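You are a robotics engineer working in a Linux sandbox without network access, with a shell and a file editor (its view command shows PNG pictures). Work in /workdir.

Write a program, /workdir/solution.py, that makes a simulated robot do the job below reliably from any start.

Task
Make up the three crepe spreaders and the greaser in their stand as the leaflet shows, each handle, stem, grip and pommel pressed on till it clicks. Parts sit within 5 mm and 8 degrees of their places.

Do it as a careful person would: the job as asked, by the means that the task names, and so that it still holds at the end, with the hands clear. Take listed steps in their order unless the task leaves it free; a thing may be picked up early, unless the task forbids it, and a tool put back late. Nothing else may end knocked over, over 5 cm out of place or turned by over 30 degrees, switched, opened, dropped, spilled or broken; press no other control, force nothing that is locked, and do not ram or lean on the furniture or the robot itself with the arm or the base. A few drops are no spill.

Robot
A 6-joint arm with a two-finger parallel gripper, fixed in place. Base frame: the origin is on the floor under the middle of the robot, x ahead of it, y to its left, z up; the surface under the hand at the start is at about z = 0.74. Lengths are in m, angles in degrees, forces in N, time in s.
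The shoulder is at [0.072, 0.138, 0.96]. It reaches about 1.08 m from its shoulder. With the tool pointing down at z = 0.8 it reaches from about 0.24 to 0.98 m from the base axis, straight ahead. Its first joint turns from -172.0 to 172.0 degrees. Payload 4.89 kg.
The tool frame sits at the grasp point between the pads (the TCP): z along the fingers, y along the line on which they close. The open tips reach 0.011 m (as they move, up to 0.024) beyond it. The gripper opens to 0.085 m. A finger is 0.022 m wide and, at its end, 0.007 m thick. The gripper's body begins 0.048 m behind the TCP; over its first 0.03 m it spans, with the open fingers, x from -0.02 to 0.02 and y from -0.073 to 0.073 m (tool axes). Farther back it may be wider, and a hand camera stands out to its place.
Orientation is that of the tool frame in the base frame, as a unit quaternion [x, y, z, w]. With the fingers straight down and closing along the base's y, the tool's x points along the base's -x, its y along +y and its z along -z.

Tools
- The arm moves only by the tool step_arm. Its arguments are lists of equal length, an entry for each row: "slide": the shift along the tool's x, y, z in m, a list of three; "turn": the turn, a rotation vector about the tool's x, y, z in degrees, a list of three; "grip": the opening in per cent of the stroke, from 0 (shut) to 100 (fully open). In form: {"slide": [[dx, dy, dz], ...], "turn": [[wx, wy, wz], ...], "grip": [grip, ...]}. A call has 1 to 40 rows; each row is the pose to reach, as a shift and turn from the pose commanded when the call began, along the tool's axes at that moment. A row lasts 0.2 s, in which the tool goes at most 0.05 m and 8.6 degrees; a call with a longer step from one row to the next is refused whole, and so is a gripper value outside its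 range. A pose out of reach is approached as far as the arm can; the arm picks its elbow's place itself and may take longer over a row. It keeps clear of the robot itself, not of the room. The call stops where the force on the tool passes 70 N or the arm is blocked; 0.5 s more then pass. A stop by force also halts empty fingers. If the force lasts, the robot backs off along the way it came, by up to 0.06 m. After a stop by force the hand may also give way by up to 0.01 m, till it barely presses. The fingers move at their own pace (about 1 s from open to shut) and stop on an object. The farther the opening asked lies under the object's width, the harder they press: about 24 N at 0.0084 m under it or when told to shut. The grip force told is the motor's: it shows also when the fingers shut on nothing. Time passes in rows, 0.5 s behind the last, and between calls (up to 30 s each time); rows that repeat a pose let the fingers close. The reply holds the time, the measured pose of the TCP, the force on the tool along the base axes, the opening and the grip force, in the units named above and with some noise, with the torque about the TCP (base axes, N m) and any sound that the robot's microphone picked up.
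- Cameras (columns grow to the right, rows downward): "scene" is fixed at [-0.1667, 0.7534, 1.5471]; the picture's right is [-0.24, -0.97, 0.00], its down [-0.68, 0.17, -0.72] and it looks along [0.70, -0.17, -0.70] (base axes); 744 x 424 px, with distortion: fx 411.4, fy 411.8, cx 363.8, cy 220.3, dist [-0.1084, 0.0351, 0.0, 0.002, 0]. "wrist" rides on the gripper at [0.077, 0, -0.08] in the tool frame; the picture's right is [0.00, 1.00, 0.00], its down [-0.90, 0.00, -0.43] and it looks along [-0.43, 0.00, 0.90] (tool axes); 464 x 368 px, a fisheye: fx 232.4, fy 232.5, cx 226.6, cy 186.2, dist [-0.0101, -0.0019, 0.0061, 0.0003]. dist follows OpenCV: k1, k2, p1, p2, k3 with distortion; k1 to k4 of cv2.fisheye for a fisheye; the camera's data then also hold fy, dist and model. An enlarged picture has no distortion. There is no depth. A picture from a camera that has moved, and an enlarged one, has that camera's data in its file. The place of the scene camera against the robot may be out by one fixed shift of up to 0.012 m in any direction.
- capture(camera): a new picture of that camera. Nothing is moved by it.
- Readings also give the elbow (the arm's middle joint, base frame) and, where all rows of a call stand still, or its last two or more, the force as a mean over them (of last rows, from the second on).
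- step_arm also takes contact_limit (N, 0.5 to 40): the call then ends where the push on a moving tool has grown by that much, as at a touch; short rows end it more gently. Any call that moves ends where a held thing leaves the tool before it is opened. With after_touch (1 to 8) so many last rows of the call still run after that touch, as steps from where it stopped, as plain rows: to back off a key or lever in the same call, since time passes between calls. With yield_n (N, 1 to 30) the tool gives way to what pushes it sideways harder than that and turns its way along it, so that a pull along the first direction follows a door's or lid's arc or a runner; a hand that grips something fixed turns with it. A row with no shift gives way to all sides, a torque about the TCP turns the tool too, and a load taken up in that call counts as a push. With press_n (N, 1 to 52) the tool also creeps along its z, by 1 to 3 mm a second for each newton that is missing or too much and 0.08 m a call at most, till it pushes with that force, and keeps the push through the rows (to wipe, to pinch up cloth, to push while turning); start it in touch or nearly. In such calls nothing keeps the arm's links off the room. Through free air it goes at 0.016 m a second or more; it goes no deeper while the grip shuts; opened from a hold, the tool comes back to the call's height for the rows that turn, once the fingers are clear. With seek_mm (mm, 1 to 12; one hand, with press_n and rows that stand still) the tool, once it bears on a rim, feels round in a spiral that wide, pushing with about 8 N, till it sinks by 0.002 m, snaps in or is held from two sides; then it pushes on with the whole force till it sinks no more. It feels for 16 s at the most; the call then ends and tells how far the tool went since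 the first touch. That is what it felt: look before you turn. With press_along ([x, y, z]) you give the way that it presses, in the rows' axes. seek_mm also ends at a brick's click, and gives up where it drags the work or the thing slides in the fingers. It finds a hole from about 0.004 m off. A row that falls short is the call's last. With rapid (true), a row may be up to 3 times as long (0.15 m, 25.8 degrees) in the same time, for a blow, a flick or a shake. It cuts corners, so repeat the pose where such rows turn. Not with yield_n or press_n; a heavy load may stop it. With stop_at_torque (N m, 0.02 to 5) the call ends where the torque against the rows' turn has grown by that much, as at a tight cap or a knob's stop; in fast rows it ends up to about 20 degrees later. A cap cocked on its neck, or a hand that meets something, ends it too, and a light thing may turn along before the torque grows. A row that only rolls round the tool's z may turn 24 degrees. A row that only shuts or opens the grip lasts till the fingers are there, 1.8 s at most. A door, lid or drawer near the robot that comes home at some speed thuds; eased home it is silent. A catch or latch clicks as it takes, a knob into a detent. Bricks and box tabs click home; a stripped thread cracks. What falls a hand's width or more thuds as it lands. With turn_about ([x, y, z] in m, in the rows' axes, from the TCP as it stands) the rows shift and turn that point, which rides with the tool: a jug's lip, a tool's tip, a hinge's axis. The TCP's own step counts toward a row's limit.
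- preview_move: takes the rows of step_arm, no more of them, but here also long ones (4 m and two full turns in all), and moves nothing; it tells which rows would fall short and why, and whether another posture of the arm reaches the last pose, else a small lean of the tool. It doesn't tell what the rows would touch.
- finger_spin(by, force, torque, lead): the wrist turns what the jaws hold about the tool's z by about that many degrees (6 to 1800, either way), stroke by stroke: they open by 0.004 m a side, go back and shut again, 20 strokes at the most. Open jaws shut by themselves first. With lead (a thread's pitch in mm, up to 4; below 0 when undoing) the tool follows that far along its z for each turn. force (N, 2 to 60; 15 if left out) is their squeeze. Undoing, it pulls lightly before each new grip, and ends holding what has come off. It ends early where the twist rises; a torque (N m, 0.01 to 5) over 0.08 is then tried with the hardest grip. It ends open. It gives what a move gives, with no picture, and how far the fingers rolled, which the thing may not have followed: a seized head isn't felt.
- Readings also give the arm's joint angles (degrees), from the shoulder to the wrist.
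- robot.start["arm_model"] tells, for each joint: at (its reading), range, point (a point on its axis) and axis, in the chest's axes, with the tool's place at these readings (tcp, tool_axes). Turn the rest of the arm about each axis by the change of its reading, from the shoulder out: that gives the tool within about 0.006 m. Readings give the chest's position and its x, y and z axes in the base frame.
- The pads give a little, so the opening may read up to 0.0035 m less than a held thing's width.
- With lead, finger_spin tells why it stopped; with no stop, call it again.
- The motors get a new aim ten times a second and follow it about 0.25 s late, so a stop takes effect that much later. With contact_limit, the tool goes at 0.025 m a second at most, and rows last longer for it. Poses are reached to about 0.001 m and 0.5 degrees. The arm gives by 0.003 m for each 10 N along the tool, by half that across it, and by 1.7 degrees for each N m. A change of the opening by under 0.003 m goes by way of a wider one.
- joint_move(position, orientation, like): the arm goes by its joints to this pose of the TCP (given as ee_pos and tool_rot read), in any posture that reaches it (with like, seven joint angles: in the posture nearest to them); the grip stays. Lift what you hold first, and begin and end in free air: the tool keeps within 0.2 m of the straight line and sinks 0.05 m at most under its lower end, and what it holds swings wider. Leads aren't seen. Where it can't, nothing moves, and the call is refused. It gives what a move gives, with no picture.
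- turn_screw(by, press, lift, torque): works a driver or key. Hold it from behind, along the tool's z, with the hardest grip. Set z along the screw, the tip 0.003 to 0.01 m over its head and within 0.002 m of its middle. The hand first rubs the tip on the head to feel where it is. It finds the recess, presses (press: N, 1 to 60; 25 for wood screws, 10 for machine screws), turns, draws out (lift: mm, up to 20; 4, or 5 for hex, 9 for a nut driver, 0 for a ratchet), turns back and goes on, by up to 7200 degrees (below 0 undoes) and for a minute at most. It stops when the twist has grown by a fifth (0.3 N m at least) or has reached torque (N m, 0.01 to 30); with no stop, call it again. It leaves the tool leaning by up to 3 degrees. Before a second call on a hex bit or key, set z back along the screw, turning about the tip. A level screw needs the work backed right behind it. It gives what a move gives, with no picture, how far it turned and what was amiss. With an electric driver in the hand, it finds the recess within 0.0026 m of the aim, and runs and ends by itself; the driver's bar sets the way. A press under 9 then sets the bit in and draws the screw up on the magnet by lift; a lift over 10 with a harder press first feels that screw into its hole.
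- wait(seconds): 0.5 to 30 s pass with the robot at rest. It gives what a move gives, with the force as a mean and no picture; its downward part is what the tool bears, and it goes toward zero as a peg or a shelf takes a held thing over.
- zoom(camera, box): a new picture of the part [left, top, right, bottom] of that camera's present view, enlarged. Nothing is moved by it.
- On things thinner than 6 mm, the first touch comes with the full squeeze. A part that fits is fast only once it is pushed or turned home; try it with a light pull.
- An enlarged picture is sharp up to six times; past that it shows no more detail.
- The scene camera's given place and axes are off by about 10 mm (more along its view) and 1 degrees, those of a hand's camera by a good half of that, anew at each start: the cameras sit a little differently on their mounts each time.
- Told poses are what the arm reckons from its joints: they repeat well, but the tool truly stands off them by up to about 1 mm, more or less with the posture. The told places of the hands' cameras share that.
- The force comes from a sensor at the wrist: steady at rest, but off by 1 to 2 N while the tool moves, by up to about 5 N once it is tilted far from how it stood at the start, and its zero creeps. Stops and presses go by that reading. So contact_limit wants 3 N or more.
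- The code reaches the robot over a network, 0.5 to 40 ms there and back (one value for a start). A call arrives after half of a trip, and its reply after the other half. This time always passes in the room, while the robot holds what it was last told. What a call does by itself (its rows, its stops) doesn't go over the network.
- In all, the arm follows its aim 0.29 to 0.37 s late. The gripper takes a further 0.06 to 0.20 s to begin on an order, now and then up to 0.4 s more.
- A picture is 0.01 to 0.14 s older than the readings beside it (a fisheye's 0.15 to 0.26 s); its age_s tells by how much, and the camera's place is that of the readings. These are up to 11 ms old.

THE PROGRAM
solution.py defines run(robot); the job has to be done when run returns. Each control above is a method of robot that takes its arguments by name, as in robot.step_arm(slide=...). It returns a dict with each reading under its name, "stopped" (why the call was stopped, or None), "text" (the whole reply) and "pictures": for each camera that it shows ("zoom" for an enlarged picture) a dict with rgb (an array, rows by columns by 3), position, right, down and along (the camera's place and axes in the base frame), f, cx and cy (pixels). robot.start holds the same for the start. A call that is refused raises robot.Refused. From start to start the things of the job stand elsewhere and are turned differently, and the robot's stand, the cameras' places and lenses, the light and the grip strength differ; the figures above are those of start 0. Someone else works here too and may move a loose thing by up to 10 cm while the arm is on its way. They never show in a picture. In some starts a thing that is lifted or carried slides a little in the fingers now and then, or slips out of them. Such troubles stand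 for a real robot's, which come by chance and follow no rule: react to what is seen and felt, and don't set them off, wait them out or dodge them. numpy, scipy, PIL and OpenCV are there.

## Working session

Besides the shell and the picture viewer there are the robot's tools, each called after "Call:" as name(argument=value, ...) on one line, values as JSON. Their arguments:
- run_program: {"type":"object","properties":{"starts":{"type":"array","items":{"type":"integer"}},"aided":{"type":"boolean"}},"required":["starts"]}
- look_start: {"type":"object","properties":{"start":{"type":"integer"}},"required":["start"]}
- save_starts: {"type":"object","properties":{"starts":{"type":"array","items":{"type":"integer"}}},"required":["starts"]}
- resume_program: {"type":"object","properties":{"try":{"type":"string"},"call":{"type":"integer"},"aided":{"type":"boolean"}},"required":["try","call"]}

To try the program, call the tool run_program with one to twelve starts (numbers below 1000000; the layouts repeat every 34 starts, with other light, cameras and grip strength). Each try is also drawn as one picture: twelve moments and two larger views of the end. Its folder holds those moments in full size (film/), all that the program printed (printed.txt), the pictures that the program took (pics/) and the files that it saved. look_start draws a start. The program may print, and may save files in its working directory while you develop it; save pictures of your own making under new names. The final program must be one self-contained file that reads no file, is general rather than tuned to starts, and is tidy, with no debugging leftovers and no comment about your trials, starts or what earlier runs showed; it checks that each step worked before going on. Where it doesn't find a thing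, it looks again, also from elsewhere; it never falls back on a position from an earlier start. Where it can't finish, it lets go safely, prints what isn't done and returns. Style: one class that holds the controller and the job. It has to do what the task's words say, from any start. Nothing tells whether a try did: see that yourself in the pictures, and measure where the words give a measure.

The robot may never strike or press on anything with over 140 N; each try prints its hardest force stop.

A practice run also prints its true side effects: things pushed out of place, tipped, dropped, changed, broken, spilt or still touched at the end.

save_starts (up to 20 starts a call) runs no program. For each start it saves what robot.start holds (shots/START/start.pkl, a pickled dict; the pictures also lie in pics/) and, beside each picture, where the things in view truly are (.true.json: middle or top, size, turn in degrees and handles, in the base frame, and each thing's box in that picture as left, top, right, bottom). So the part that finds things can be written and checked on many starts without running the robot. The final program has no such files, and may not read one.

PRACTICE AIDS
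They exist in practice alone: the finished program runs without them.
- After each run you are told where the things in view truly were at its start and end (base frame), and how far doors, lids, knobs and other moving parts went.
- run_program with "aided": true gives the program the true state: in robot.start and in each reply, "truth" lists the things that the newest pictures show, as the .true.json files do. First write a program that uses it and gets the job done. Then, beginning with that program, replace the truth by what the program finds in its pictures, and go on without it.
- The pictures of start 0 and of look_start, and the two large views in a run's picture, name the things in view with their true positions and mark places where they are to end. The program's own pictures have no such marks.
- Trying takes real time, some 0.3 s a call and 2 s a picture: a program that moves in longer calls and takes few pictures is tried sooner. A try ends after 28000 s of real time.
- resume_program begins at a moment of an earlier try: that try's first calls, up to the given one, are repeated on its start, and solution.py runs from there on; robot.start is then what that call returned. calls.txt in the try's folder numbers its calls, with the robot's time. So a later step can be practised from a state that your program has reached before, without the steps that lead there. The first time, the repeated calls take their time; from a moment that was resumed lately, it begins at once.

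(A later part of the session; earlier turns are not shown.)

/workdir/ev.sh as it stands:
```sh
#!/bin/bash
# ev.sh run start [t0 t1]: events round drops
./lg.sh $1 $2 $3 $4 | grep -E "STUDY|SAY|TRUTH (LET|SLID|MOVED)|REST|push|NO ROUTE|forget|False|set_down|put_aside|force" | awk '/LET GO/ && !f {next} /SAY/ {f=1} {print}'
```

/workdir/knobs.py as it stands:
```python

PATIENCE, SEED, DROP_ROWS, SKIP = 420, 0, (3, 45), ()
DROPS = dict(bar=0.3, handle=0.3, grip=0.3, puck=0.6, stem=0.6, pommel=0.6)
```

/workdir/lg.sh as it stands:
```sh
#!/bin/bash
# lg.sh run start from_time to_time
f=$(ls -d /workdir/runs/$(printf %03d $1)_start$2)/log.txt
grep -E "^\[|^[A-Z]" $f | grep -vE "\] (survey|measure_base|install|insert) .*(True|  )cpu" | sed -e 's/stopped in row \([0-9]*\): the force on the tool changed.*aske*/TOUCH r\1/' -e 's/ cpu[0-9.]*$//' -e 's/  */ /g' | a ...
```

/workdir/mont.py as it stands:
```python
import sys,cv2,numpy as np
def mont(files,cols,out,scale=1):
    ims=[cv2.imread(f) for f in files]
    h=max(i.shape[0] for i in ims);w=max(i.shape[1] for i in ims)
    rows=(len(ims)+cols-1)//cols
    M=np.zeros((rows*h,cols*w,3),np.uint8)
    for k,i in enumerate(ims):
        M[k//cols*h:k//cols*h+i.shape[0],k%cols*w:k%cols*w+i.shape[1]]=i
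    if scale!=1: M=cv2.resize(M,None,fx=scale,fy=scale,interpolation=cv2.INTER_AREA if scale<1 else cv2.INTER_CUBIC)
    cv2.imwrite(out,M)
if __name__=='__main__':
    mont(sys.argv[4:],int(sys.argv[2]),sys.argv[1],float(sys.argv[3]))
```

View /workdir/tmp/m.png

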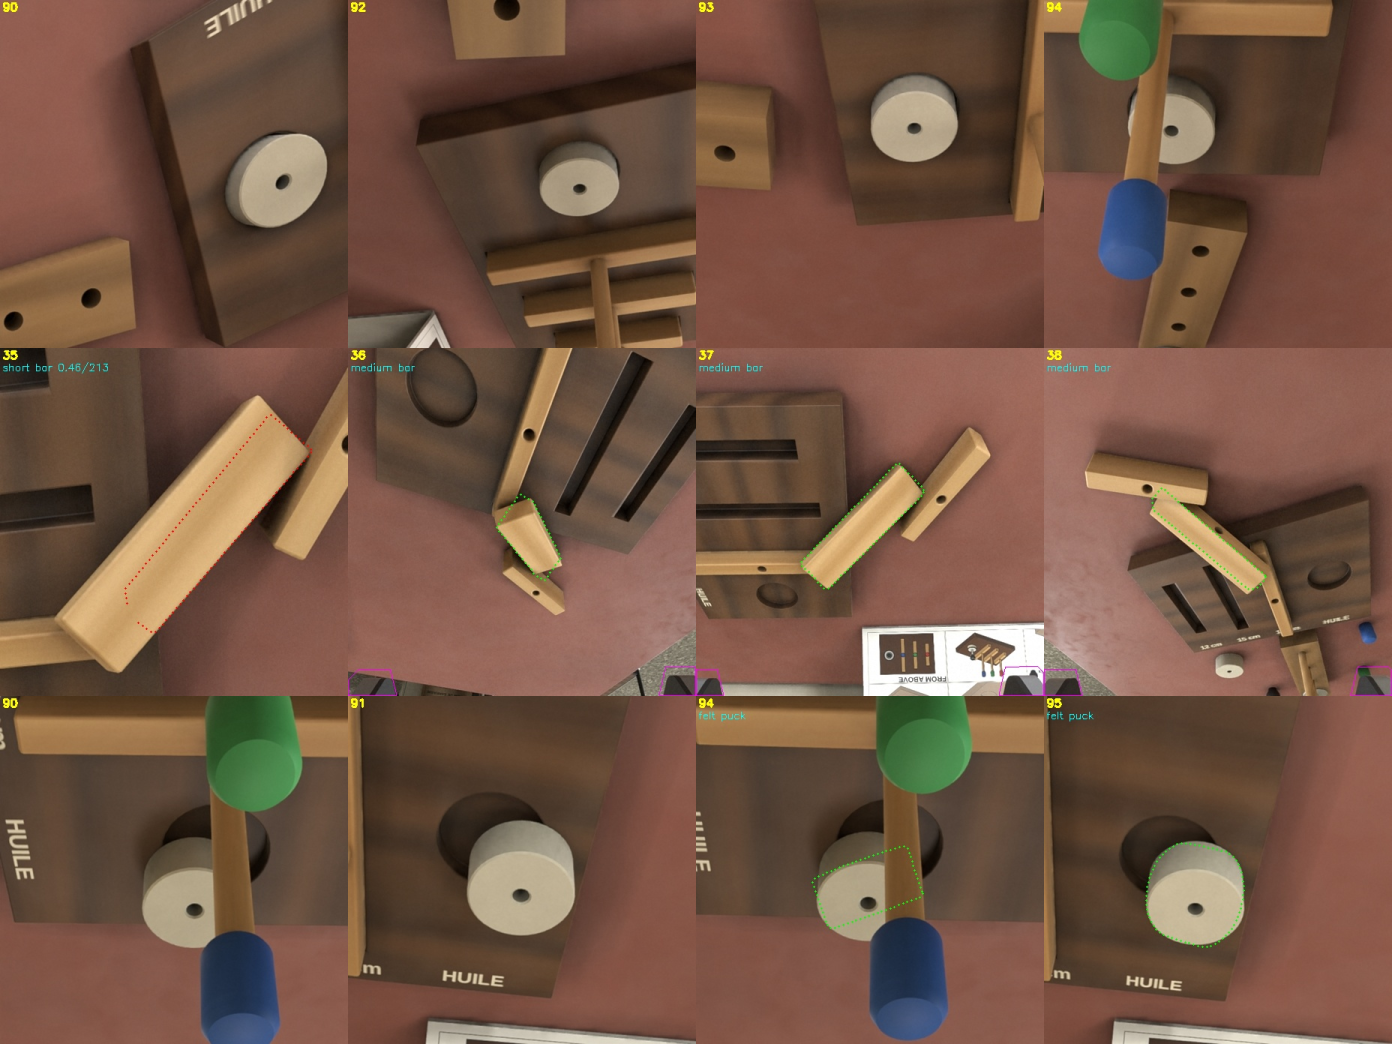

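```bash
cd /workdir && ./ev.sh 14 41 | grep -v "LET GO" | head -40; grep -n -B6 -A6 "passed\|70 N" runs/014_start41/log.txt | cut -c1-220 | head -40
```

```text
[107s c59] TRUTH SLID long bar [ 0.15 -0.44 20.8 ]
[109s c60] press long bar False off [ 0.49 -0.48 18.45]
[109s c60] SAY The long bar slipped out of the fingers.
[109s c60] insert long bar False
[146s c71] STUDY v37 long bar [546.24 397.12 774.56] up [0. 0. 1.] on stand err [0.24 0.12 0.56]
[210s c112] TRUTH SLID short bar [-16.55 -11.71 34.72]
[212s c113] TRUTH SLID short bar [ -6.46 -8.73 -22.5 ]
[216s c117] [651.8 487.5 828.7] y130.2 l179.3 F [0.9, 0.7, 5.4] w 0.0 stopped in row 2: the force on the tool passed its limit at 71 N (the 
[216s c117] press short bar False off [ 2.98 2.97 30.48]
[216s c117] SAY The short bar slipped out of the fingers.
[216s c117] insert short bar False
[247s c126] STUDY v56 short bar [646.58 452.41 791.2 ] up [0. 0. 1.] on None err [ 0.58 0.41 -0.8 ]
[272s c145] press short bar False off [-0.53 0.18 16.74]
[470s c271] TRUTH SLID red grip [ 10.42 -36.38 81.08]
[470s c271] TRUTH MOVED black pommel [607. 152. 756.] [641. 203. 756.]
[470s c271] SAY The red grip slipped out of the fingers.
[470s c271] insert red grip False
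[474s c273] forget black pommel 
[503s c283] STUDY v98 red grip [680.63 143.84 755.95] up [ 0. -0. 1.] on None err [ 0.63 -0.16 -1.05]
[554s c312] TRUTH SLID felt puck [-38.13 -25.34 173.7 ]
[554s c312] SAY The felt puck slipped out of the fingers.
[554s c312] insert felt puck False
[586s c322] STUDY v110 felt puck [637.41 254.76 753.2 ] up [ 0. -0. 1.] on None err [ 0.41 -0.24 -0.8 ]
[675s c376] TRUTH SLID black pommel [ 118.78 -153.78 199.29]
[675s c376] SAY The black pommel slipped out of the fingers.
[675s c376] insert black pommel False
[705s c385] STUDY v129 black pommel [535.31 47.14 754.73] up [ 0.94 -0. 0.35] on None err [ 0.31 -0.86 -0.27]
[724s c394] gauge_hold False hold [ 3.26 -0.12 31.41] axis [ -7.28 0.28 -56.83]
[728s c396] TRUTH SLID black pommel [-36. -38.48 57.03]
[728s c396] SAY The black pommel slipped out of the fingers.
[728s c396] insert black pommel False
[761s c404] STUDY v136 black pommel [546.25 15.13 752.02] up [0.47 0. 0.88] on None err [ 1.25 0.13 -2.98]
[771s c408] forget black pommel 
[771s c408] pick black pommel False
[804s c416] STUDY v142 black pommel [545.19 15.07 754.64] up [ 0.93 -0. 0.38] on None err [ 0.19 0.07 -0.36]
[824s c426] gauge_hold False hold [ 2.76 -0.02 31.65] axis [ -7.41 0.06 -56.82]
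[847s c438] SAY The spreaders and the greaser are made up.
[847s c438] SAY real 990 cpu 34 views 149
156-[207s c110]   v53 fit stand 1.00/112 [558.9 416.8 739.5] y-140.1 l0.0 d[ 0.26  0.11 -0.08] a0.1 err[-0.06  0.8  -0.48]
157-          v53 stand share 1.00/112 fill 0.88 shown 0.37 hole 0.00 good True up [-0. -0.  1.]
158-[207s c110] measure_base short bar True cpu0.1
159-[210s c112] TRUTH SLID short bar [-16.55 -11.71  34.72]
160-[210s c112]     [649.6 472.2 851.7] y130.1 l179.5 F [0.0, 0.0, -0.4] w 0.0 DEV DROP 
161-[212s c113] TRUTH SLID short bar [ -6.46  -8.73 -22.5 ]
162:[216s c117]     [651.8 487.5 828.7] y130.2 l179.3 F [0.9, 0.7, 5.4] w 0.0 stopped in row 2: the force on the tool passed its limit at 71 N (the  
163-[216s c117] press short bar False off [ 2.98  2.97 30.48] cpu0.0
164-[216s c117] SAY The short bar slipped out of the fingers.
165-[216s c117] insert short bar False cpu0.2
166-[224s c118] TRUTH LET GO short bar [646. 452. 792.] [ 18. 120.  40.]
167-[224s c120] read_rack  cpu0.0
168-          v56 short bar share 0.99/75 fill 0.88 shown 1.00 hole 1.00 good True up [-0.  0.  1.]
```

```bash
cd /workdir && for s in 19 37; do ./ev.sh 14 $s | grep -v "LET GO" | head -30; done
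```

```text
[116s c59] TRUTH SLID long bar [ 0.48 0.13 30.51]
[119s c60] TRUTH SLID long bar [ -0.13 0.26 -11.9 ]
[119s c60] press long bar False off [ 0.24 -0.32 18.44]
[119s c60] SAY The long bar slipped out of the fingers.
[119s c60] insert long bar False
[153s c71] STUDY v35 long bar [436.42 437.73 774.09] up [0. 0. 1.] on stand err [ 0.42 -0.27 0.09]
[204s c103] SAY The short bar slipped out of the fingers.
[204s c103] pick short bar False
[231s c113] STUDY v50 short bar [386.67 709.41 759.28] up [-0. -0. 1.] on None err [ 0.67 -0.59 -0.72]
[263s c132] TRUTH SLID short bar [-0.73 -1.56 7.9 ]
[467s c261] TRUTH SLID felt puck [ -0.83 -31.16 248.41]
[467s c261] SAY The felt puck slipped out of the fingers.
[467s c261] insert felt puck False
[498s c271] STUDY v93 felt puck [612.79 222.93 753.28] up [ 0. -0. 1.] on None err [-0.21 -1.07 -0.72]
[561s c306] TRUTH SLID greaser stem [-149.43 -114.11 139.04]
[561s c306] SAY The greaser stem slipped out of the fingers.
[561s c306] insert greaser stem False
[592s c315] STUDY v107 greaser stem none
[627s c323] STUDY v110 greaser stem none
[658s c330] STUDY v113 greaser stem [537.93 606.99 757.52] up [ 0.94 -0. -0.35] on None err [ 0.93 -0.01 -0.48]
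[682s c343] gauge_hold False hold [41.49 -0.1 49.93] axis [-49.57 -0.32 -28.74]
[752s c378] SAY The spreaders and the greaser are made up.
[752s c378] SAY real 917 cpu 30 views 126
[144s c74] TRUTH SLID medium bar [ 0.9 -0.19 19.5 ]
[144s c74] SAY The medium bar slipped out of the fingers.
[144s c74] insert medium bar False
[179s c84] STUDY v39 medium bar [470.6 390.39 791.33] up [-0. 0. 1.] on None err [-0.4 -0.61 -0.67]
[465s c252] choose_move felt puck cost 1.7 w0.055 pick [884.8 526.2 772.9] y-150.0 l165.0 put [730.3 332.8 772.9] y-161.1 l165.0 REST None [0. 0. 1.]
[500s c273] set_down True
[512s c281] SAY The felt puck slipped out of the fingers.
[512s c281] pick felt puck False
[540s c289] STUDY v92 felt puck [734.1 338.75 753.33] up [0. 0. 1.] on None err [-0.9 -0.25 -0.67]
[632s c345] SAY The spreaders and the greaser are made up.
[632s c345] SAY real 814 cpu 23 views 110
```

```bash
cd /workdir && ./lg.sh 14 41 705 730 | cut -c1-140 | head -40; ./lg.sh 14 19 658 715 | cut -c1-140 | head -40
```

```text
[705s c385] STUDY v129 black pommel [535.31 47.14 754.73] up [ 0.94 -0. 0.35] on None err [ 0.31 -0.86 -0.27]
[705s c385] survey 
[705s c385] choose_move black pommel cost 2.3 w0.033 pick [545.4 57. 761.3] y-135.7 l118.1 put [487.9 348.8 862.4] y-177.6 l172.5 
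[716s c389] v133 fit black pommel 0.80/237 [523.3 36.7 748.7] y-137.0 l69.5 d[-0.86 0.04 -0.28] a1.3 err[-0.55 -0.82 -0.55]
[724s c393] pick black pommel True
[724s c394] v134 fit black pommel 0.45/159 [523.4 37.2 797.8] y-137.0 l68.2 d[ 0.33 0.52 -0.34] a1.3 err[-0.52 -0.39 -1.09]
[724s c394] v134 fit black pommel 0.45/158 [523.6 37.5 798. ] y-137.0 l66.8 d[0.35 0.7 0.16] a2.7 err[-0.5 -0.22 -0.59]
[724s c394] v134 fit black pommel 0.39/169 [519.7 33.7 789.9] y-137.0 l67.1 d[-3.43 -3.11 0.03] a2.3 err[-4.28 -4.03 -8.71]
[724s c394] v134 fit black pommel 0.38/168 [521.1 35.1 792.8] y-137.1 l66.6 d[ -2.08 -1.75 -12.94] a2.9 err[-2.93 -2.66 -5.69]
[724s c394] v134 fit black pommel 0.43/174 [517.4 31.6 785. ] y-137.0 l66.9 d[ -5.79 -5.24 -12.78] a2.6 err[ -6.64 -6.16 -13.53]
[724s c394] v134 fit black pommel 0.09/189 [523.2 37. 782.2] y-136.9 l69.7 d[ 0.25 0.33 -0.41] a0.2 err[ -0.61 -0.59 -17.16]
[724s c394] v134 fit black pommel 0.35/129 [526.4 39.9 830.5] y-136.9 l73.8 d[ 3.78 3.52 14.8 ] a4.4 err[ 2.93 2.61 30.06]
[724s c394] gauge_hold False hold [ 3.26 -0.12 31.41] axis [ -7.28 0.28 -56.83]
[728s c396] TRUTH SLID black pommel [-36. -38.48 57.03]
[728s c396] [546.2 75.9 818.1] y-145.6 l121.5 F [-0.9, -0.1, 1.8] w 0.0 DEV DROP 
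[728s c396] SAY The black pommel slipped out of the fingers.
[728s c396] insert black pommel False
[658s c330] STUDY v113 greaser stem [537.93 606.99 757.52] up [ 0.94 -0. -0.35] on None err [ 0.93 -0.01 -0.48]
[658s c330] survey 
[658s c330] choose_move greaser stem cost 10.1 w0.012 pick [510.7 620.2 770. ] y-25.8 l129.5 put [367.8 477. 833.1] y-136.7 l120.0 
[671s c334] v117 fit black pommel 0.00/118 [455.8 648.3 739.3] y0.0 l0.0 d[-0.61 0.26 0. ] a0.0 err[-419.17 39.31 -0.37]
[671s c335] v118 fit greaser stem 0.61/371 [569.1 592.2 770.5] y155.0 l110.5 d[-0.25 -0.14 0.01] a0.8 err[ 0.68 -0.15 -0.48]
[682s c342] pick greaser stem True
[682s c343] v119 fit greaser stem 0.42/236 [569.1 591.9 821. ] y154.7 l110.5 d[ 0.05 -0.41 0.26] a0.4 err[ 0.62 -0.66 0.09]
[682s c343] v119 fit greaser stem 0.41/224 [570. 591.4 817.1] y154.7 l107.7 d[ 0.45 -0.57 -1.96] a2.8 err[ 1.03 -0.81 -2.14]
[682s c343] v119 fit greaser stem 0.29/238 [568.2 592.1 820.1] y155.0 l113.9 d[ 0.01 -0.23 5.24] a3.4 err[ 0.58 -0.47 -2.94]
[682s c343] v119 fit greaser stem 0.42/236 [569.1 591.9 821.1] y154.9 l110.5 d[ 0.03 -0.4 -7.7 ] a0.3 err[ 0.61 -0.65 0.12]
[682s c343] v119 fit greaser stem 0.40/224 [570. 591.4 817.1] y154.7 l107.7 d[ 0.46 -0.57 -1.99] a2.8 err[ 1.04 -0.82 -2.17]
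[682s c343] v119 fit greaser stem 0.16/247 [570.8 591. 801. ] y154.5 l110.4 d[ 1.69 -1.21 -3.71] a0.3 err[ 2.27 -1.46 -19.89]
[682s c343] v119 fit greaser stem 0.20/280 [566. 593.2 838.1] y155.1 l116.4 d[-1.61 0.5 -2.2 ] a5.9 err[-1.03 0.25 13.63]
[682s c343] gauge_hold False hold [41.49 -0.1 49.93] axis [-49.57 -0.32 -28.74]
[693s c346] v120 fit greaser stem 0.71/232 [385.1 494. 808. ] y-136.6 l0.8 d[ 0.14 0.99 -0.31] a1.0 err[ 0.65 0.76 -0.03]
[693s c346] v120 fit greaser stem 0.71/232 [385.2 494. 808. ] y-136.6 l0.9 d[ 0.18 1.03 -0.32] a1.0 err[ 0.69 0.8 -0.03]
[693s c346] v120 fit greaser stem 0.32/240 [386.6 495.4 797.9] y-136.6 l4.0 d[ 0.16 0.92 -2.45] a4.2 err[ 0.67 0.69 -10.17]
[693s c346] v120 fit greaser stem 0.16/232 [383.8 492.9 816.8] y-136.7 l1.0 d[-0.31 0.56 0.48] a0.8 err[0.2 0.33 8.76]
[693s c346] v120 fit greaser stem 0.71/232 [385.2 494. 808. ] y-136.6 l0.9 d[ 0.18 1.03 -0.32] a1.0 err[ 0.69 0.8 -0.03]
[693s c346] v120 fit greaser stem 0.21/251 [383. 491.9 790.6] y-136.7 l1.6 d[-0.84 -0.04 -1.75] a1.4 err[ -0.33 -0.27 -17.46]
[693s c346] v120 fit greaser stem 0.12/231 [383.5 492.5 822.4] y-136.6 l1.5 d[-0.49 0.52 -1.88] a1.2 err[ 0.03 0.29 14.41]
[693s c346] gauge_hold True hold [41.56 0.04 51.86] axis [-49.08 -0.22 -29.57]
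[693s c347] v121 fit felt puck 0.72/113 [386.1 493.5 760.4] y133.3 l0.1 d[2.12 1.21 0.34] a0.1 err[ 2.14 1.51 -0.58]
[693s c347] measure_base greaser stem True
[701s c353] [368.3 477.7 847.3] y-136.9 l120.8 F [1.9, 0.5, 0.9] w 0.012 TOUCH r8 
[704s c354] [369.3 478.3 834.4] y-137.4 l120.8 F [2.4, 0.6, 2.2] w 0.012 TOUCH r13 snap
[704s c354] press greaser stem True off [ 0.12 0.28 -0.38]
[704s c354] insert greaser stem True
[708s c356] TRUTH LET GO greaser stem [385. 493. 810.] [52. 52. 74.]
[708s c356] survey 
[708s c356] confirm greaser stem True
[708s c356] survey 
[708s c356] choose_move black pommel cost 2.6 w0.033 pick [872. 605.2 770. ] y-150.0 l150.0 put [382.2 491.4 861.2] y-151.7 l150.0 
```

```bash
cd /workdir && grep -c "left the tool" runs/014_start*/log.txt; grep "left the tool" runs/014_start41/log.txt | cut -c1-150; python mont.py tmp/m.png 4 0.75 runs/014_start41/v/1{33,34,37,42}.jpg runs/014_start19/v/1{07,10,13,14,15,18,19,20}.jpg
```

```text
runs/014_start19/log.txt:0
runs/014_start36/log.txt:0
runs/014_start37/log.txt:0
runs/014_start38/log.txt:0
runs/014_start39/log.txt:0
runs/014_start40/log.txt:0
runs/014_start41/log.txt:1
runs/014_start42/log.txt:0
[675s c376]     [633.5 213.8 971.5] y-173.3 l179.5 F [-1.3, 0.9, 0.4] w 0.0 stopped in row 9: the held thing left the tool; the commanded pose is  thu
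```

View /workdir/tmp/m.png

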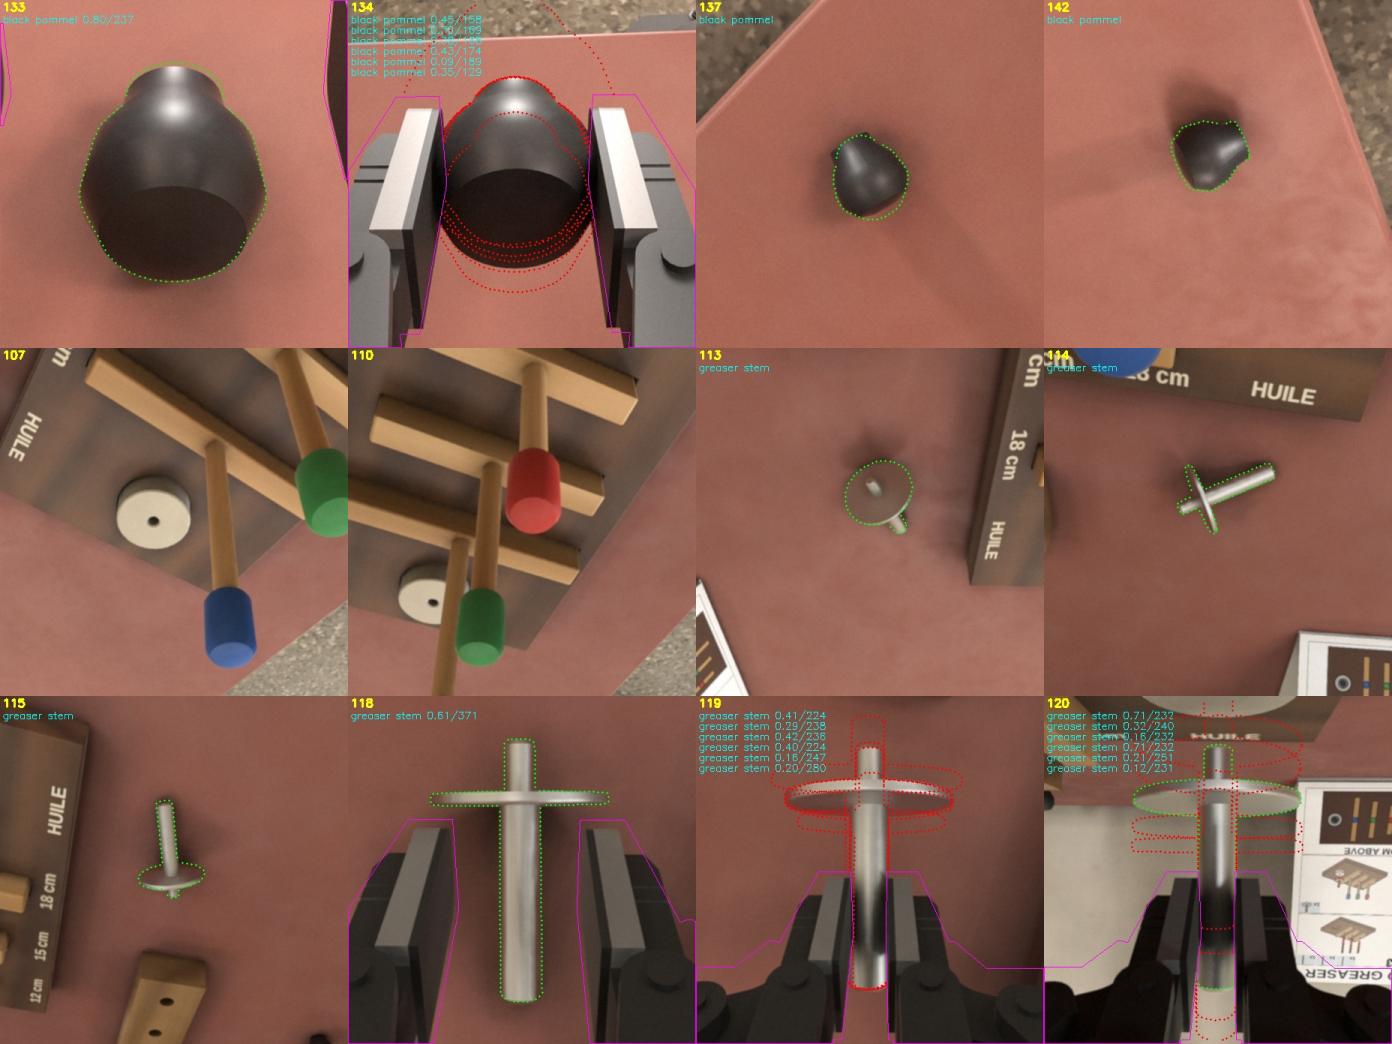

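```bash
cd /workdir && ./lg.sh 14 41 650 676 | cut -c1-170 | tail -12; grep "left the tool" runs/014_start41/log.txt runs/013_start2/log.txt | cut -c1-260; sed -n '372,380p' runs/014_start41/calls.txt | cut -c1-200; ./lg.sh 13 2 465 480 | cut -c1-170 | tail -8; grep -h "gauge_hold" runs/01[23]_*/log.txt | wc -l;  grep -H "TRUTH SLID" runs/01[23]_*/log.txt | cut -c1-110
```

```text
[660s c367] survey 
[660s c367] confirm greaser stem True
[660s c367] survey 
[660s c367] choose_move black pommel cost 0.1 w0.033 pick [642.1 202.8 771.2] y-172.5 l180.0 put [489.1 348.8 862.4] y174.9 l180.0 
[665s c370] v126 fit black pommel 0.95/207 [642. 202.6 739.5] y0.0 l0.0 d[-0.14 -0.21 0.27] a0.0 err[ 1. -0.4 -0.17]
[673s c374] pick black pommel True
[673s c375] v127 fit black pommel 0.97/148 [641.7 202.8 789.5] y-0.0 l1.0 d[-0.31 0.13 0.06] a1.0 err[ 0.39 -0.27 -0.11]
[673s c375] gauge_hold True hold [ 0.14 -0.31 31.76] axis [ 0.79 0.22 -57.29]
[675s c376] TRUTH SLID black pommel [ 118.78 -153.78 199.29]
[675s c376] [633.5 213.8 971.5] y-173.3 l179.5 F [-1.3, 0.9, 0.4] w 0.0 stopped in row 9: the held thing left the tool; the commanded pose is thud
[675s c376] SAY The black pommel slipped out of the fingers.
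[675s c376] insert black pommel False
runs/014_start41/log.txt:[675s c376]     [633.5 213.8 971.5] y-173.3 l179.5 F [-1.3, 0.9, 0.4] w 0.0 stopped in row 9: the held thing left the tool; the commanded pose is  thud
runs/013_start2/log.txt:[479s c303]     [556.2 383.7 888.2] y-176.9 l179.8 F [0.8, 0.4, -0.6] w 0.0 stopped in row 12: the held thing left the tool; the commanded pose is 
372 669.1 s step_arm
373 670.6 s step_arm
374 672.7 s step_arm
375 672.7 s zoom
376 675.1 s step_arm
377 678.6 s step_arm
378 678.6 s zoom
379 686.7 s step_arm
380 686.7 s zoom
[467s c296] v97 fit black pommel 0.78/200 [497.4 147.6 739.3] y0.0 l0.0 d[ 0.67 -1.03 -0.31] a0.0 err[ 1.38 0.58 -0.58]
[476s c301] pick black pommel True
[476s c302] v98 fit black pommel 0.91/164 [498.5 148.1 788.4] y0.0 l0.1 d[ 1.26 0.37 -1.24] a0.4 err[ 2.44 1.11 -2.43]
[476s c302] gauge_hold True hold [-1.91 0.19 32.9 ] axis [ 0.19 0.22 -57.3 ]
[479s c303] TRUTH SLID black pommel [ 75.6 -62.46 118.98]
[479s c303] [556.2 383.7 888.2] y-176.9 l179.8 F [0.8, 0.4, -0.6] w 0.0 stopped in row 12: the held thing left the tool; the commanded pose is 
[479s c303] SAY The black pommel slipped out of the fingers.
[479s c303] insert black pommel False
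428
runs/012_start1/log.txt:[190s c119] TRUTH SLID short bar [ 0.29 -1.94  7.6 ]
runs/012_start1/log.txt:[237s c152] TRUTH SLID long handle [ 0.47 -0.6  -5.49]
runs/012_start5/log.txt:[192s c114] TRUTH SLID short bar [-1.2  -0.71  3.5 ]
runs/012_start7/log.txt:[203s c124] TRUTH SLID long handle [ 0.27  0.09 -3.6 ]
runs/012_start7/log.txt:[233s c144] TRUTH SLID medium handle [ 0.19 -0.39 -3.9 ]
runs/012_start7/log.txt:[265s c164] TRUTH SLID short handle [ 0.35 -1.13 -3.5 ]
runs/012_start9/log.txt:[125s c76] TRUTH SLID long bar [-1.76  0.33  8.53]
runs/013_start10/log.txt:[276s c171] TRUTH SLID short handle [ 1.34 -0.11 -3.89]
runs/013_start13/log.txt:[101s c54] TRUTH SLID long bar [ 0.28 -0.17  4.9 ]
runs/013_start16/log.txt:[239s c145] TRUTH SLID medium handle [ 2.02  0.42 -3.  ]
runs/013_start17/log.txt:[242s c149] TRUTH SLID long handle [ 0.94  0.52 -4.69]
runs/013_start17/log.txt:[346s c207] TRUTH SLID blue grip [ 0.24  0.01 -3.5 ]
runs/013_start18/log.txt:[100s c57] TRUTH SLID long bar [ 0.02 -1.02  4.51]
runs/013_start2/log.txt:[210s c136] TRUTH SLID long handle [ 0.33  0.14 -5.8 ]
runs/013_start2/log.txt:[256s c166] TRUTH SLID medium handle [ 0.57  0.69 -3.89]
runs/013_start2/log.txt:[479s c303] TRUTH SLID black pommel [ 75.6  -62.46 118.98]
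```

```bash
cd /workdir && wc -l src/*.py knobs.py dev.py && cat build.sh && cat src/head.py src/vision.py
```

```text
  177 src/detect.py
   45 src/head.py
  146 src/job0.py
  313 src/job1.py
  104 src/plan.py
  371 src/see.py
  198 src/things.py
  255 src/vision.py
    3 knobs.py
  130 dev.py
 1742 total
#!/bin/bash
cd /workdir
cat src/head.py src/vision.py src/things.py src/detect.py src/job0.py src/plan.py src/see.py src/job1.py > clean.py
if [ "$1" = final ]; then cp clean.py solution.py; else cat clean.py knobs.py dev.py > solution.py; fi
python -c "import ast;ast.parse(open('solution.py').read())" && python -m pyflakes clean.py 2>/dev/null; wc -l solution.py
"""Makes up three crepe spreaders and a greaser in their stand, in the order of the leaflet."""
from itertools import permutations, product
from types import SimpleNamespace as NS

import cv2
import numpy as np
from scipy.ndimage import gaussian_filter1d
from scipy.optimize import least_squares
from scipy.spatial.transform import Rotation as Rot

MM = 0.001
X, Y, UP = np.eye(3)

# The stand, in its own frame: (x, bar length) of each slot, the well, and their heights.
SLOTS = ((-0.112, 0.12), (-0.045, 0.15), (0.022, 0.18))
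WELL_X, SEAT_Y = 0.098, 0.006
STAND_TOP, SLOT_FLOOR, WELL_FLOOR = 0.032, 0.014, 0.021

# The drilled block that holds the handles and the stem: x of its holes, and the height of the parts' feet.
RACK_HOLES, RACK_FLOOR = (-0.0902, -0.0316, 0.0261), 0.008
RACK_STEM, RACK_STEM_FLOOR = 0.088, 0.02

# Each colour as boxes: spans of the three tints, relative to the table top.
COLOURS = {
    'table': [((-0.07, 0.14), (-0.09, 0.09), (-1.2, 0.6))],
    'stand': [((-0.32, -0.05), (-0.02, 0.27), (-2.5, -0.1))],
    'wood': [((-0.36, 0.06), (0.16, 0.7), (-0.12, 2)), ((-0.3, 0.06), (0.21, 0.7), (-1.2, 2))],
    'red': [((0.25, 2), (-0.3, 0.3), (-2, 2))],
    'green': [((-2, -0.55), (0.1, 1.2), (-2, 2))],
    'blue': [((-2, -0.45), (-2, -0.33), (-2, 2))],
    'black': [((-0.6, -0.17), (-0.35, 0.02), (-3, -0.05)), ((-0.6, -0.04), (-0.35, 0.04), (-3, -0.5))],
    'pale': [((-0.55, -0.22), (-0.2, 0.14), (-0.15, 2))],
    'steel': [((-0.6, -0.14), (-0.25, 0.14), (-0.7, 2))],
}

STROKE = 0.085           # the gripper's widest opening
LEAST_BEND = 12          # degrees that the elbow keeps from straight
PAD_DEPTH = 0.014        # from the finger tips to the point of the pads that holds a part
PAD_HALF = 0.011         # half the width of a pad
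FINGER_GAP = 0.016       # how much wider than a part the fingers open
LEAST_SPAN = 0.6         # the share of a part's width under which the fingers are empty
HOVER = 0.05             # how far over a grasp or a seat the hand stops to look
# Offsets (ahead, aside, spin) by which one try after another feels for a seat, in units of the part's play.
PROBES = ((0, 0, 0), (0, 0, 0), (1, 0, 0), (-1, 0, 0), (0, 1, 0), (0, -1, 0), (2, 0, 1), (-2, 0, -1), (0, 0, 0))
TILTS = np.arange(-172.5, 181, 7.5)
# ---------------------------------------------------------------- shapes

def lathe(*rings):
    """A convex round body from (radius, height) rings in mm."""
    a = np.linspace(0, 2 * np.pi, 48, endpoint=False)
    cloud = np.concatenate([np.c_[r * np.cos(a), r * np.sin(a), np.full(len(a), z)] for r, z in rings])
    return NS(cloud=cloud * MM, round=True)


def brick(x, y, z, bevel=0.0):
    """A box from its three (low, high) spans in mm, with bevelled edges."""
    cloud = [[s[k] + (0 if axis == j else bevel * (1 - 2 * k)) for j, (s, k) in enumerate(zip((x, y, z), corner))]
             for corner in np.ndindex(2, 2, 2) for axis in range(3)]
    return NS(cloud=np.unique(cloud, axis=0) * MM, round=False)


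def frame(p=(0, 0, 0), R=None):
    T = np.eye(4)
    T[:3, 3] = p
    if R is not None:
        T[:3, :3] = R
    return T


def turn(axis, degrees):
    return Rot.from_rotvec(np.multiply.outer(np.radians(degrees), axis)).as_matrix()


SPINS = np.stack([frame(R=R) for R in turn(UP, np.arange(0, 360, 7.5))])


def carry(T, points):
    return points @ T[:3, :3].T + T[:3, 3]


def yaw_of(T):
    return np.degrees(np.arctan2(T[1, 0], T[0, 0]))


def lean_of(T):
    return np.degrees(np.arccos(np.clip(T[2, 2], -1, 1)))


def wrap(degrees):
    return (degrees + 180) % 360 - 180


def nudged(T, x, pivot):
    """T shifted by x[:3] and turned by the rotation vector x[3:] about the pivot."""
    R = Rot.from_rotvec(x[3:]).as_matrix()
    return frame(pivot + x[:3] - R @ pivot, R) @ T


def between(A, B, shares):
    """Poses on the straight way from A to B."""
    w = Rot.from_matrix(B[:3, :3] @ A[:3, :3].T).as_rotvec()
    return [nudged(A, np.r_[B[:3, 3] - A[:3, 3], w] * share, A[:3, 3]) for share in shares]


def apart(A, B):
    """The distance and the angle between two poses."""
    return np.linalg.norm(B[:3, 3] - A[:3, 3]), np.degrees(Rot.from_matrix(B[:3, :3] @ A[:3, :3].T).magnitude())


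def raised(T, height):
    return frame(UP * height) @ T


# ---------------------------------------------------------------- pictures

def tints(rgb):
    """Red over green, green over blue and brightness, all as logarithms."""
    log = np.log(np.asarray(rgb, np.float32) + 4)
    return np.stack([log[..., 0] - log[..., 1], log[..., 1] - log[..., 2], log.mean(-1)], -1)


def likeness(tint, colour):
    """How well tints, taken relative to the table top, match a colour: 0 to 1."""
    soft = np.array([0.05, 0.05, 0.2], np.float32)
    inside = [(np.minimum(tint - low, high - tint) / soft).min(-1)
              for low, high in np.array(COLOURS[colour], np.float32).transpose(0, 2, 1)]
    return np.clip(0.5 + np.max(inside, 0), 0, 1)


def place_of(picture):
    return frame(picture['position'], Rot.from_matrix(np.c_[picture['right'], picture['down'], picture['along']]).as_matrix())


def project(view, points):
    q = (points - view.T[:3, 3]) @ view.T[:3, :3]
    x = q[..., :2] / np.maximum(q[..., 2:], 0.004)
    if view.dist is not None:
        r2 = np.minimum((x * x).sum(-1, keepdims=True), 1.6)
        x = x * (1 + view.dist[0] * r2 + view.dist[1] * r2 * r2)
    return x * view.f + view.centre


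def ground(view, pixel, z):
    """The point at height z that a pixel of an undistorted picture shows."""
    ray = view.T[:3, :3] @ np.r_[(np.asarray(pixel) - view.centre) / view.f, 1]
    return view.T[:3, 3] + ray * (z - view.T[2, 3]) / min(ray[2], -0.05)


def sample(image, uv):
    """Values of an image at pixel places of any shape; nought outside it."""
    flat = np.clip(uv.reshape(-1, 2), -9, 9999).astype(np.float32)
    rows = np.resize(flat, (max(1, -(-len(flat) // 512)), 512, 2))
    out = cv2.remap(image, rows, None, cv2.INTER_LINEAR)
    return out.reshape((-1,) + image.shape[2:])[:len(flat)].reshape(uv.shape[:-1] + image.shape[2:])


def paint(view, clouds, grow=0):
    """The mask of what convex clouds of points cover in a picture."""
    mask = np.zeros(view.rgb.shape[:2], np.uint8)
    for cloud in clouds:
        if ((cloud - view.T[:3, 3]) @ view.T[:3, 2]).max() > 0.01:
            corners = np.clip(project(view, cloud), -20000, 20000)
            cv2.fillConvexPoly(mask, cv2.convexHull(np.round(corners).astype(np.int32)), 1)
    if grow:
        kernel = np.ones((2 * abs(grow) + 1,) * 2, np.uint8)
        mask = cv2.dilate(mask, kernel) if grow > 0 else cv2.erode(mask, kernel)
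    return mask


def clouds_of(thing, T=None, floor=-np.inf):
    """The corners of a thing's convex pieces, as far as they stand out of what it is sunk in."""
    clouds = [carry(thing.T if T is None else T, body.cloud) for body in thing.bodies]
    return [np.maximum(cloud, [-np.inf, -np.inf, floor]) for cloud in clouds if cloud[:, 2].max() > floor + 0.001]


def outline(view, thing, T):
    """Points on a thing's outline and their outward normals in the picture."""
    clouds = clouds_of(thing, T)
    points, normals = [], []
    hulls = [cv2.convexHull(project(view, cloud).astype(np.float32), returnPoints=False)[:, 0] for cloud in clouds]
    for k, (cloud, hull) in enumerate(zip(clouds, hulls)):
        ring = cloud[np.r_[hull, hull[0]]]
        uv = project(view, ring)
        edge = np.diff(uv, axis=0)
        run = np.r_[0, np.cumsum(np.linalg.norm(edge, axis=1) + 1e-9)]
        at = np.linspace(0, run[-1], int(np.clip(run[-1] / 3, 24, 220)), endpoint=False)
        i = np.searchsorted(run, at, 'right') - 1
        share = ((at - run[i]) / (run[i + 1] - run[i]))[:, None]
        depth = np.maximum((ring - view.T[:3, 3]) @ view.T[:3, 2], 0.004)[:, None]
        share = share * depth[i] / (share * depth[i] + (1 - share) * depth[i + 1])
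        point = ring[i] * (1 - share) + ring[i + 1] * share
        normal = edge[i, ::-1] * [1, -1] / (run[i + 1] - run[i])[:, None]
        spot = project(view, point)
        normal *= np.sign(((spot - uv.mean(0)) * normal).sum(1))[:, None]
        free = sample(paint(view, clouds[:k] + clouds[k + 1:], 2), spot) == 0
        points.append(point[free])
        normals.append(normal[free])
    return np.concatenate(points), np.concatenate(normals)


def rims(view, T):
    """Points on the edges of the stand's top, their normals, and which lie on its outer edge."""
    rows = []
    for x, y, w, l in [(x, SEAT_Y, 0.0096, l / 2 + 0.0009) for x, l in SLOTS] + [(0, 0, 0.15, 0.11)]:
        outer = w > 0.1
        for s in (-1, 1):
            rows += [(x + s * w, y + t, s, 0, outer) for t in np.linspace(0.003 - l, l - 0.003, 30)]
            rows += [(x + t, y + s * l, 0, s, outer) for t in np.linspace(0.003 - w, w - 0.003, 30 if outer else 8)]
    for a in np.linspace(0, 2 * np.pi, 48, endpoint=False):
        rows.append((WELL_X + 0.0285 * np.cos(a), SEAT_Y + 0.0285 * np.sin(a), np.cos(a), np.sin(a), False))
    rows = np.array(rows, float)
    points = carry(T, np.c_[rows[:, :2], np.full(len(rows), STAND_TOP)])
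    out = rows[:, 2:4] @ T[:3, :2].T
    spot = project(view, points)
    along = project(view, points + 1e-4 * np.cross(UP, out)) - spot
    normals = along[:, ::-1] * [1, -1] / (np.linalg.norm(along, axis=1)[:, None] + 1e-12)
    normals *= np.sign(((project(view, points + 1e-4 * out) - spot) * normals).sum(1))[:, None]
    outer = rows[:, 4] > 0
    keep = ~outer | (((view.T[:3, 3] - points) * out).sum(1) < -0.005)
    return points[keep], normals[keep], outer[keep]


def edges(view, thing, T, reach, hidden, floor=-np.inf):
    """Where a picture shows a thing's edges, searched within reach (m) of where T puts them."""
    if thing.kind == 'stand':
        points, normals, outer = rims(view, T)
    else:
        points, normals = outline(view, thing, T)
        outer = np.ones(len(points), bool)
    spot = project(view, points)
    far = np.linalg.norm(points - view.T[:3, 3], axis=1)
    keep = (points[:, 2] > floor) & (sample(1 - hidden, spot) > 0) & (spot.min(1) > 5) & (spot < np.subtract(hidden.shape[::-1], 6)).all(1)
    points, normals, outer, spot, far = (a[keep] for a in (points, normals, outer, spot, far))
    if not len(points):
        return NS(points=points, normals=normals, at=spot, good=outer)
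    scale = view.f / np.median(far)
    span = float(np.clip(reach * scale, 2.5, 90))
    deep = int(np.clip((0.009 if thing.colour == 'black' else 0.005) * scale, 6, 90))
    steps = np.arange(-span - deep / 2, span + 3.01, 0.5)
    line = spot[:, None] + normals[:, None] * steps[:, None]
    side = (normals[:, ::-1] * [1, -1])[:, None]
    rgb = sum(sample(view.rgb, line + side * k) for k in (-1.2, 0, 1.2)) / 3
    slope = gaussian_filter1d(np.sqrt(rgb + 4), 1.6, axis=1, order=1) * 2
    tint = tints(gaussian_filter1d(rgb, 1.6, axis=1)) - view.table
    if thing.kind == 'stand':
        score = np.where(outer[:, None], slope[..., 0] + slope[..., 2] - 2 * slope[..., 1], slope.mean(-1) * 1.7)
    else:
        like = likeness(tint, thing.colour)
        within = np.max([np.roll(like, k, 1) for k in np.linspace(4, deep, 5).astype(int)], 0)
        score = np.linalg.norm(slope, axis=-1) * within * (1 - 0.85 * np.roll(like, -5, 1))
        if thing.colour == 'black':
            score *= np.where(slope.sum(-1) > 0, 1, 0.3)
    score[:, :deep] = score[:, -5:] = 0
    score *= sample(1 - hidden, line)
    i = np.clip((score / (1 + (steps / span) ** 2)).argmax(1), 5, len(steps) - 6)
    row = np.arange(len(i))
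    sharp = score if thing.kind == 'stand' else np.linalg.norm(slope, axis=-1)
    i = i - 2 + np.stack([sharp[row, i + k] for k in range(-2, 3)]).argmax(0)
    a, b, c = (sharp[row, i + k] for k in (-1, 0, 1))
    offset = steps[i] + np.clip(0.25 * (a - c) / np.minimum(a - 2 * b + c, -1e-6), -0.5, 0.5)
    good = (score.max(1) > 0.12) & (b >= np.maximum(a, c))
    return NS(points=points, normals=normals, at=spot + normals * offset[:, None], good=good)


def fit(sights, thing, T, slack, reach, floor=-np.inf, about=None):
    """Fits a thing's pose to its edges in some sights: each a picture and the pieces that hide things in it.

    slack tells how far it may be from T: three shifts (m) and three turns (degrees) in the frame about.
    Returns the pose, the share of the visible edge that bears it out, and the length of that edge in points.
    """
    about = frame(carry(T, thing.middle)) if about is None else about
    basis = np.kron(np.eye(2), about[:3, :3]) * np.r_[slack[:3], np.radians(slack[3:])]
    pivot = about[:3, 3]
    views, hidden = zip(*[(view, view.hand | paint(view, covers, 3)) for view, covers in sights])
    x, pose, share, count = np.zeros(6), T, 0.0, 0
    for span in [reach * 0.55 ** k for k in range(12) if reach * 0.55 ** k > 0.0007] + [0.0007] * 2:
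        found = [edges(view, thing, pose, span, mask, floor) for view, mask in zip(views, hidden)]
        count = sum(len(e.good) for e in found)
        if sum(e.good.sum() for e in found) < 8:
            return NS(T=pose, share=0.0, count=count)
        local = [carry(np.linalg.inv(pose), e.points[e.good]) for e in found]

        def misfit(x):
            moved = nudged(T, basis @ x, pivot)
            return np.concatenate([((project(view, carry(moved, p)) - e.at[e.good]) * e.normals[e.good]).sum(1)
                                   for view, p, e in zip(views, local, found)])

        scale = max(0.8, 0.35 * span * views[0].f / np.linalg.norm(pivot - views[0].T[:3, 3]))
        r = misfit(x)
        J = np.stack([misfit(x + 1e-3 * e) - r for e in np.eye(6)], 1) / 1e-3
        step = np.zeros(6)
        for _ in range(6):
            weight = 1 / (1 + ((r + J @ step) / scale) ** 2) ** 1.5 / (2 * scale) ** 2
            step = -np.linalg.solve((J.T * weight) @ J + np.eye(6), (J.T * weight) @ r + x)
        x = x + step
        pose = nudged(T, basis @ x, pivot)
        share = float((abs(misfit(x)) < 2 * scale).sum() / count)
    return NS(T=pose, share=share, count=count)
```

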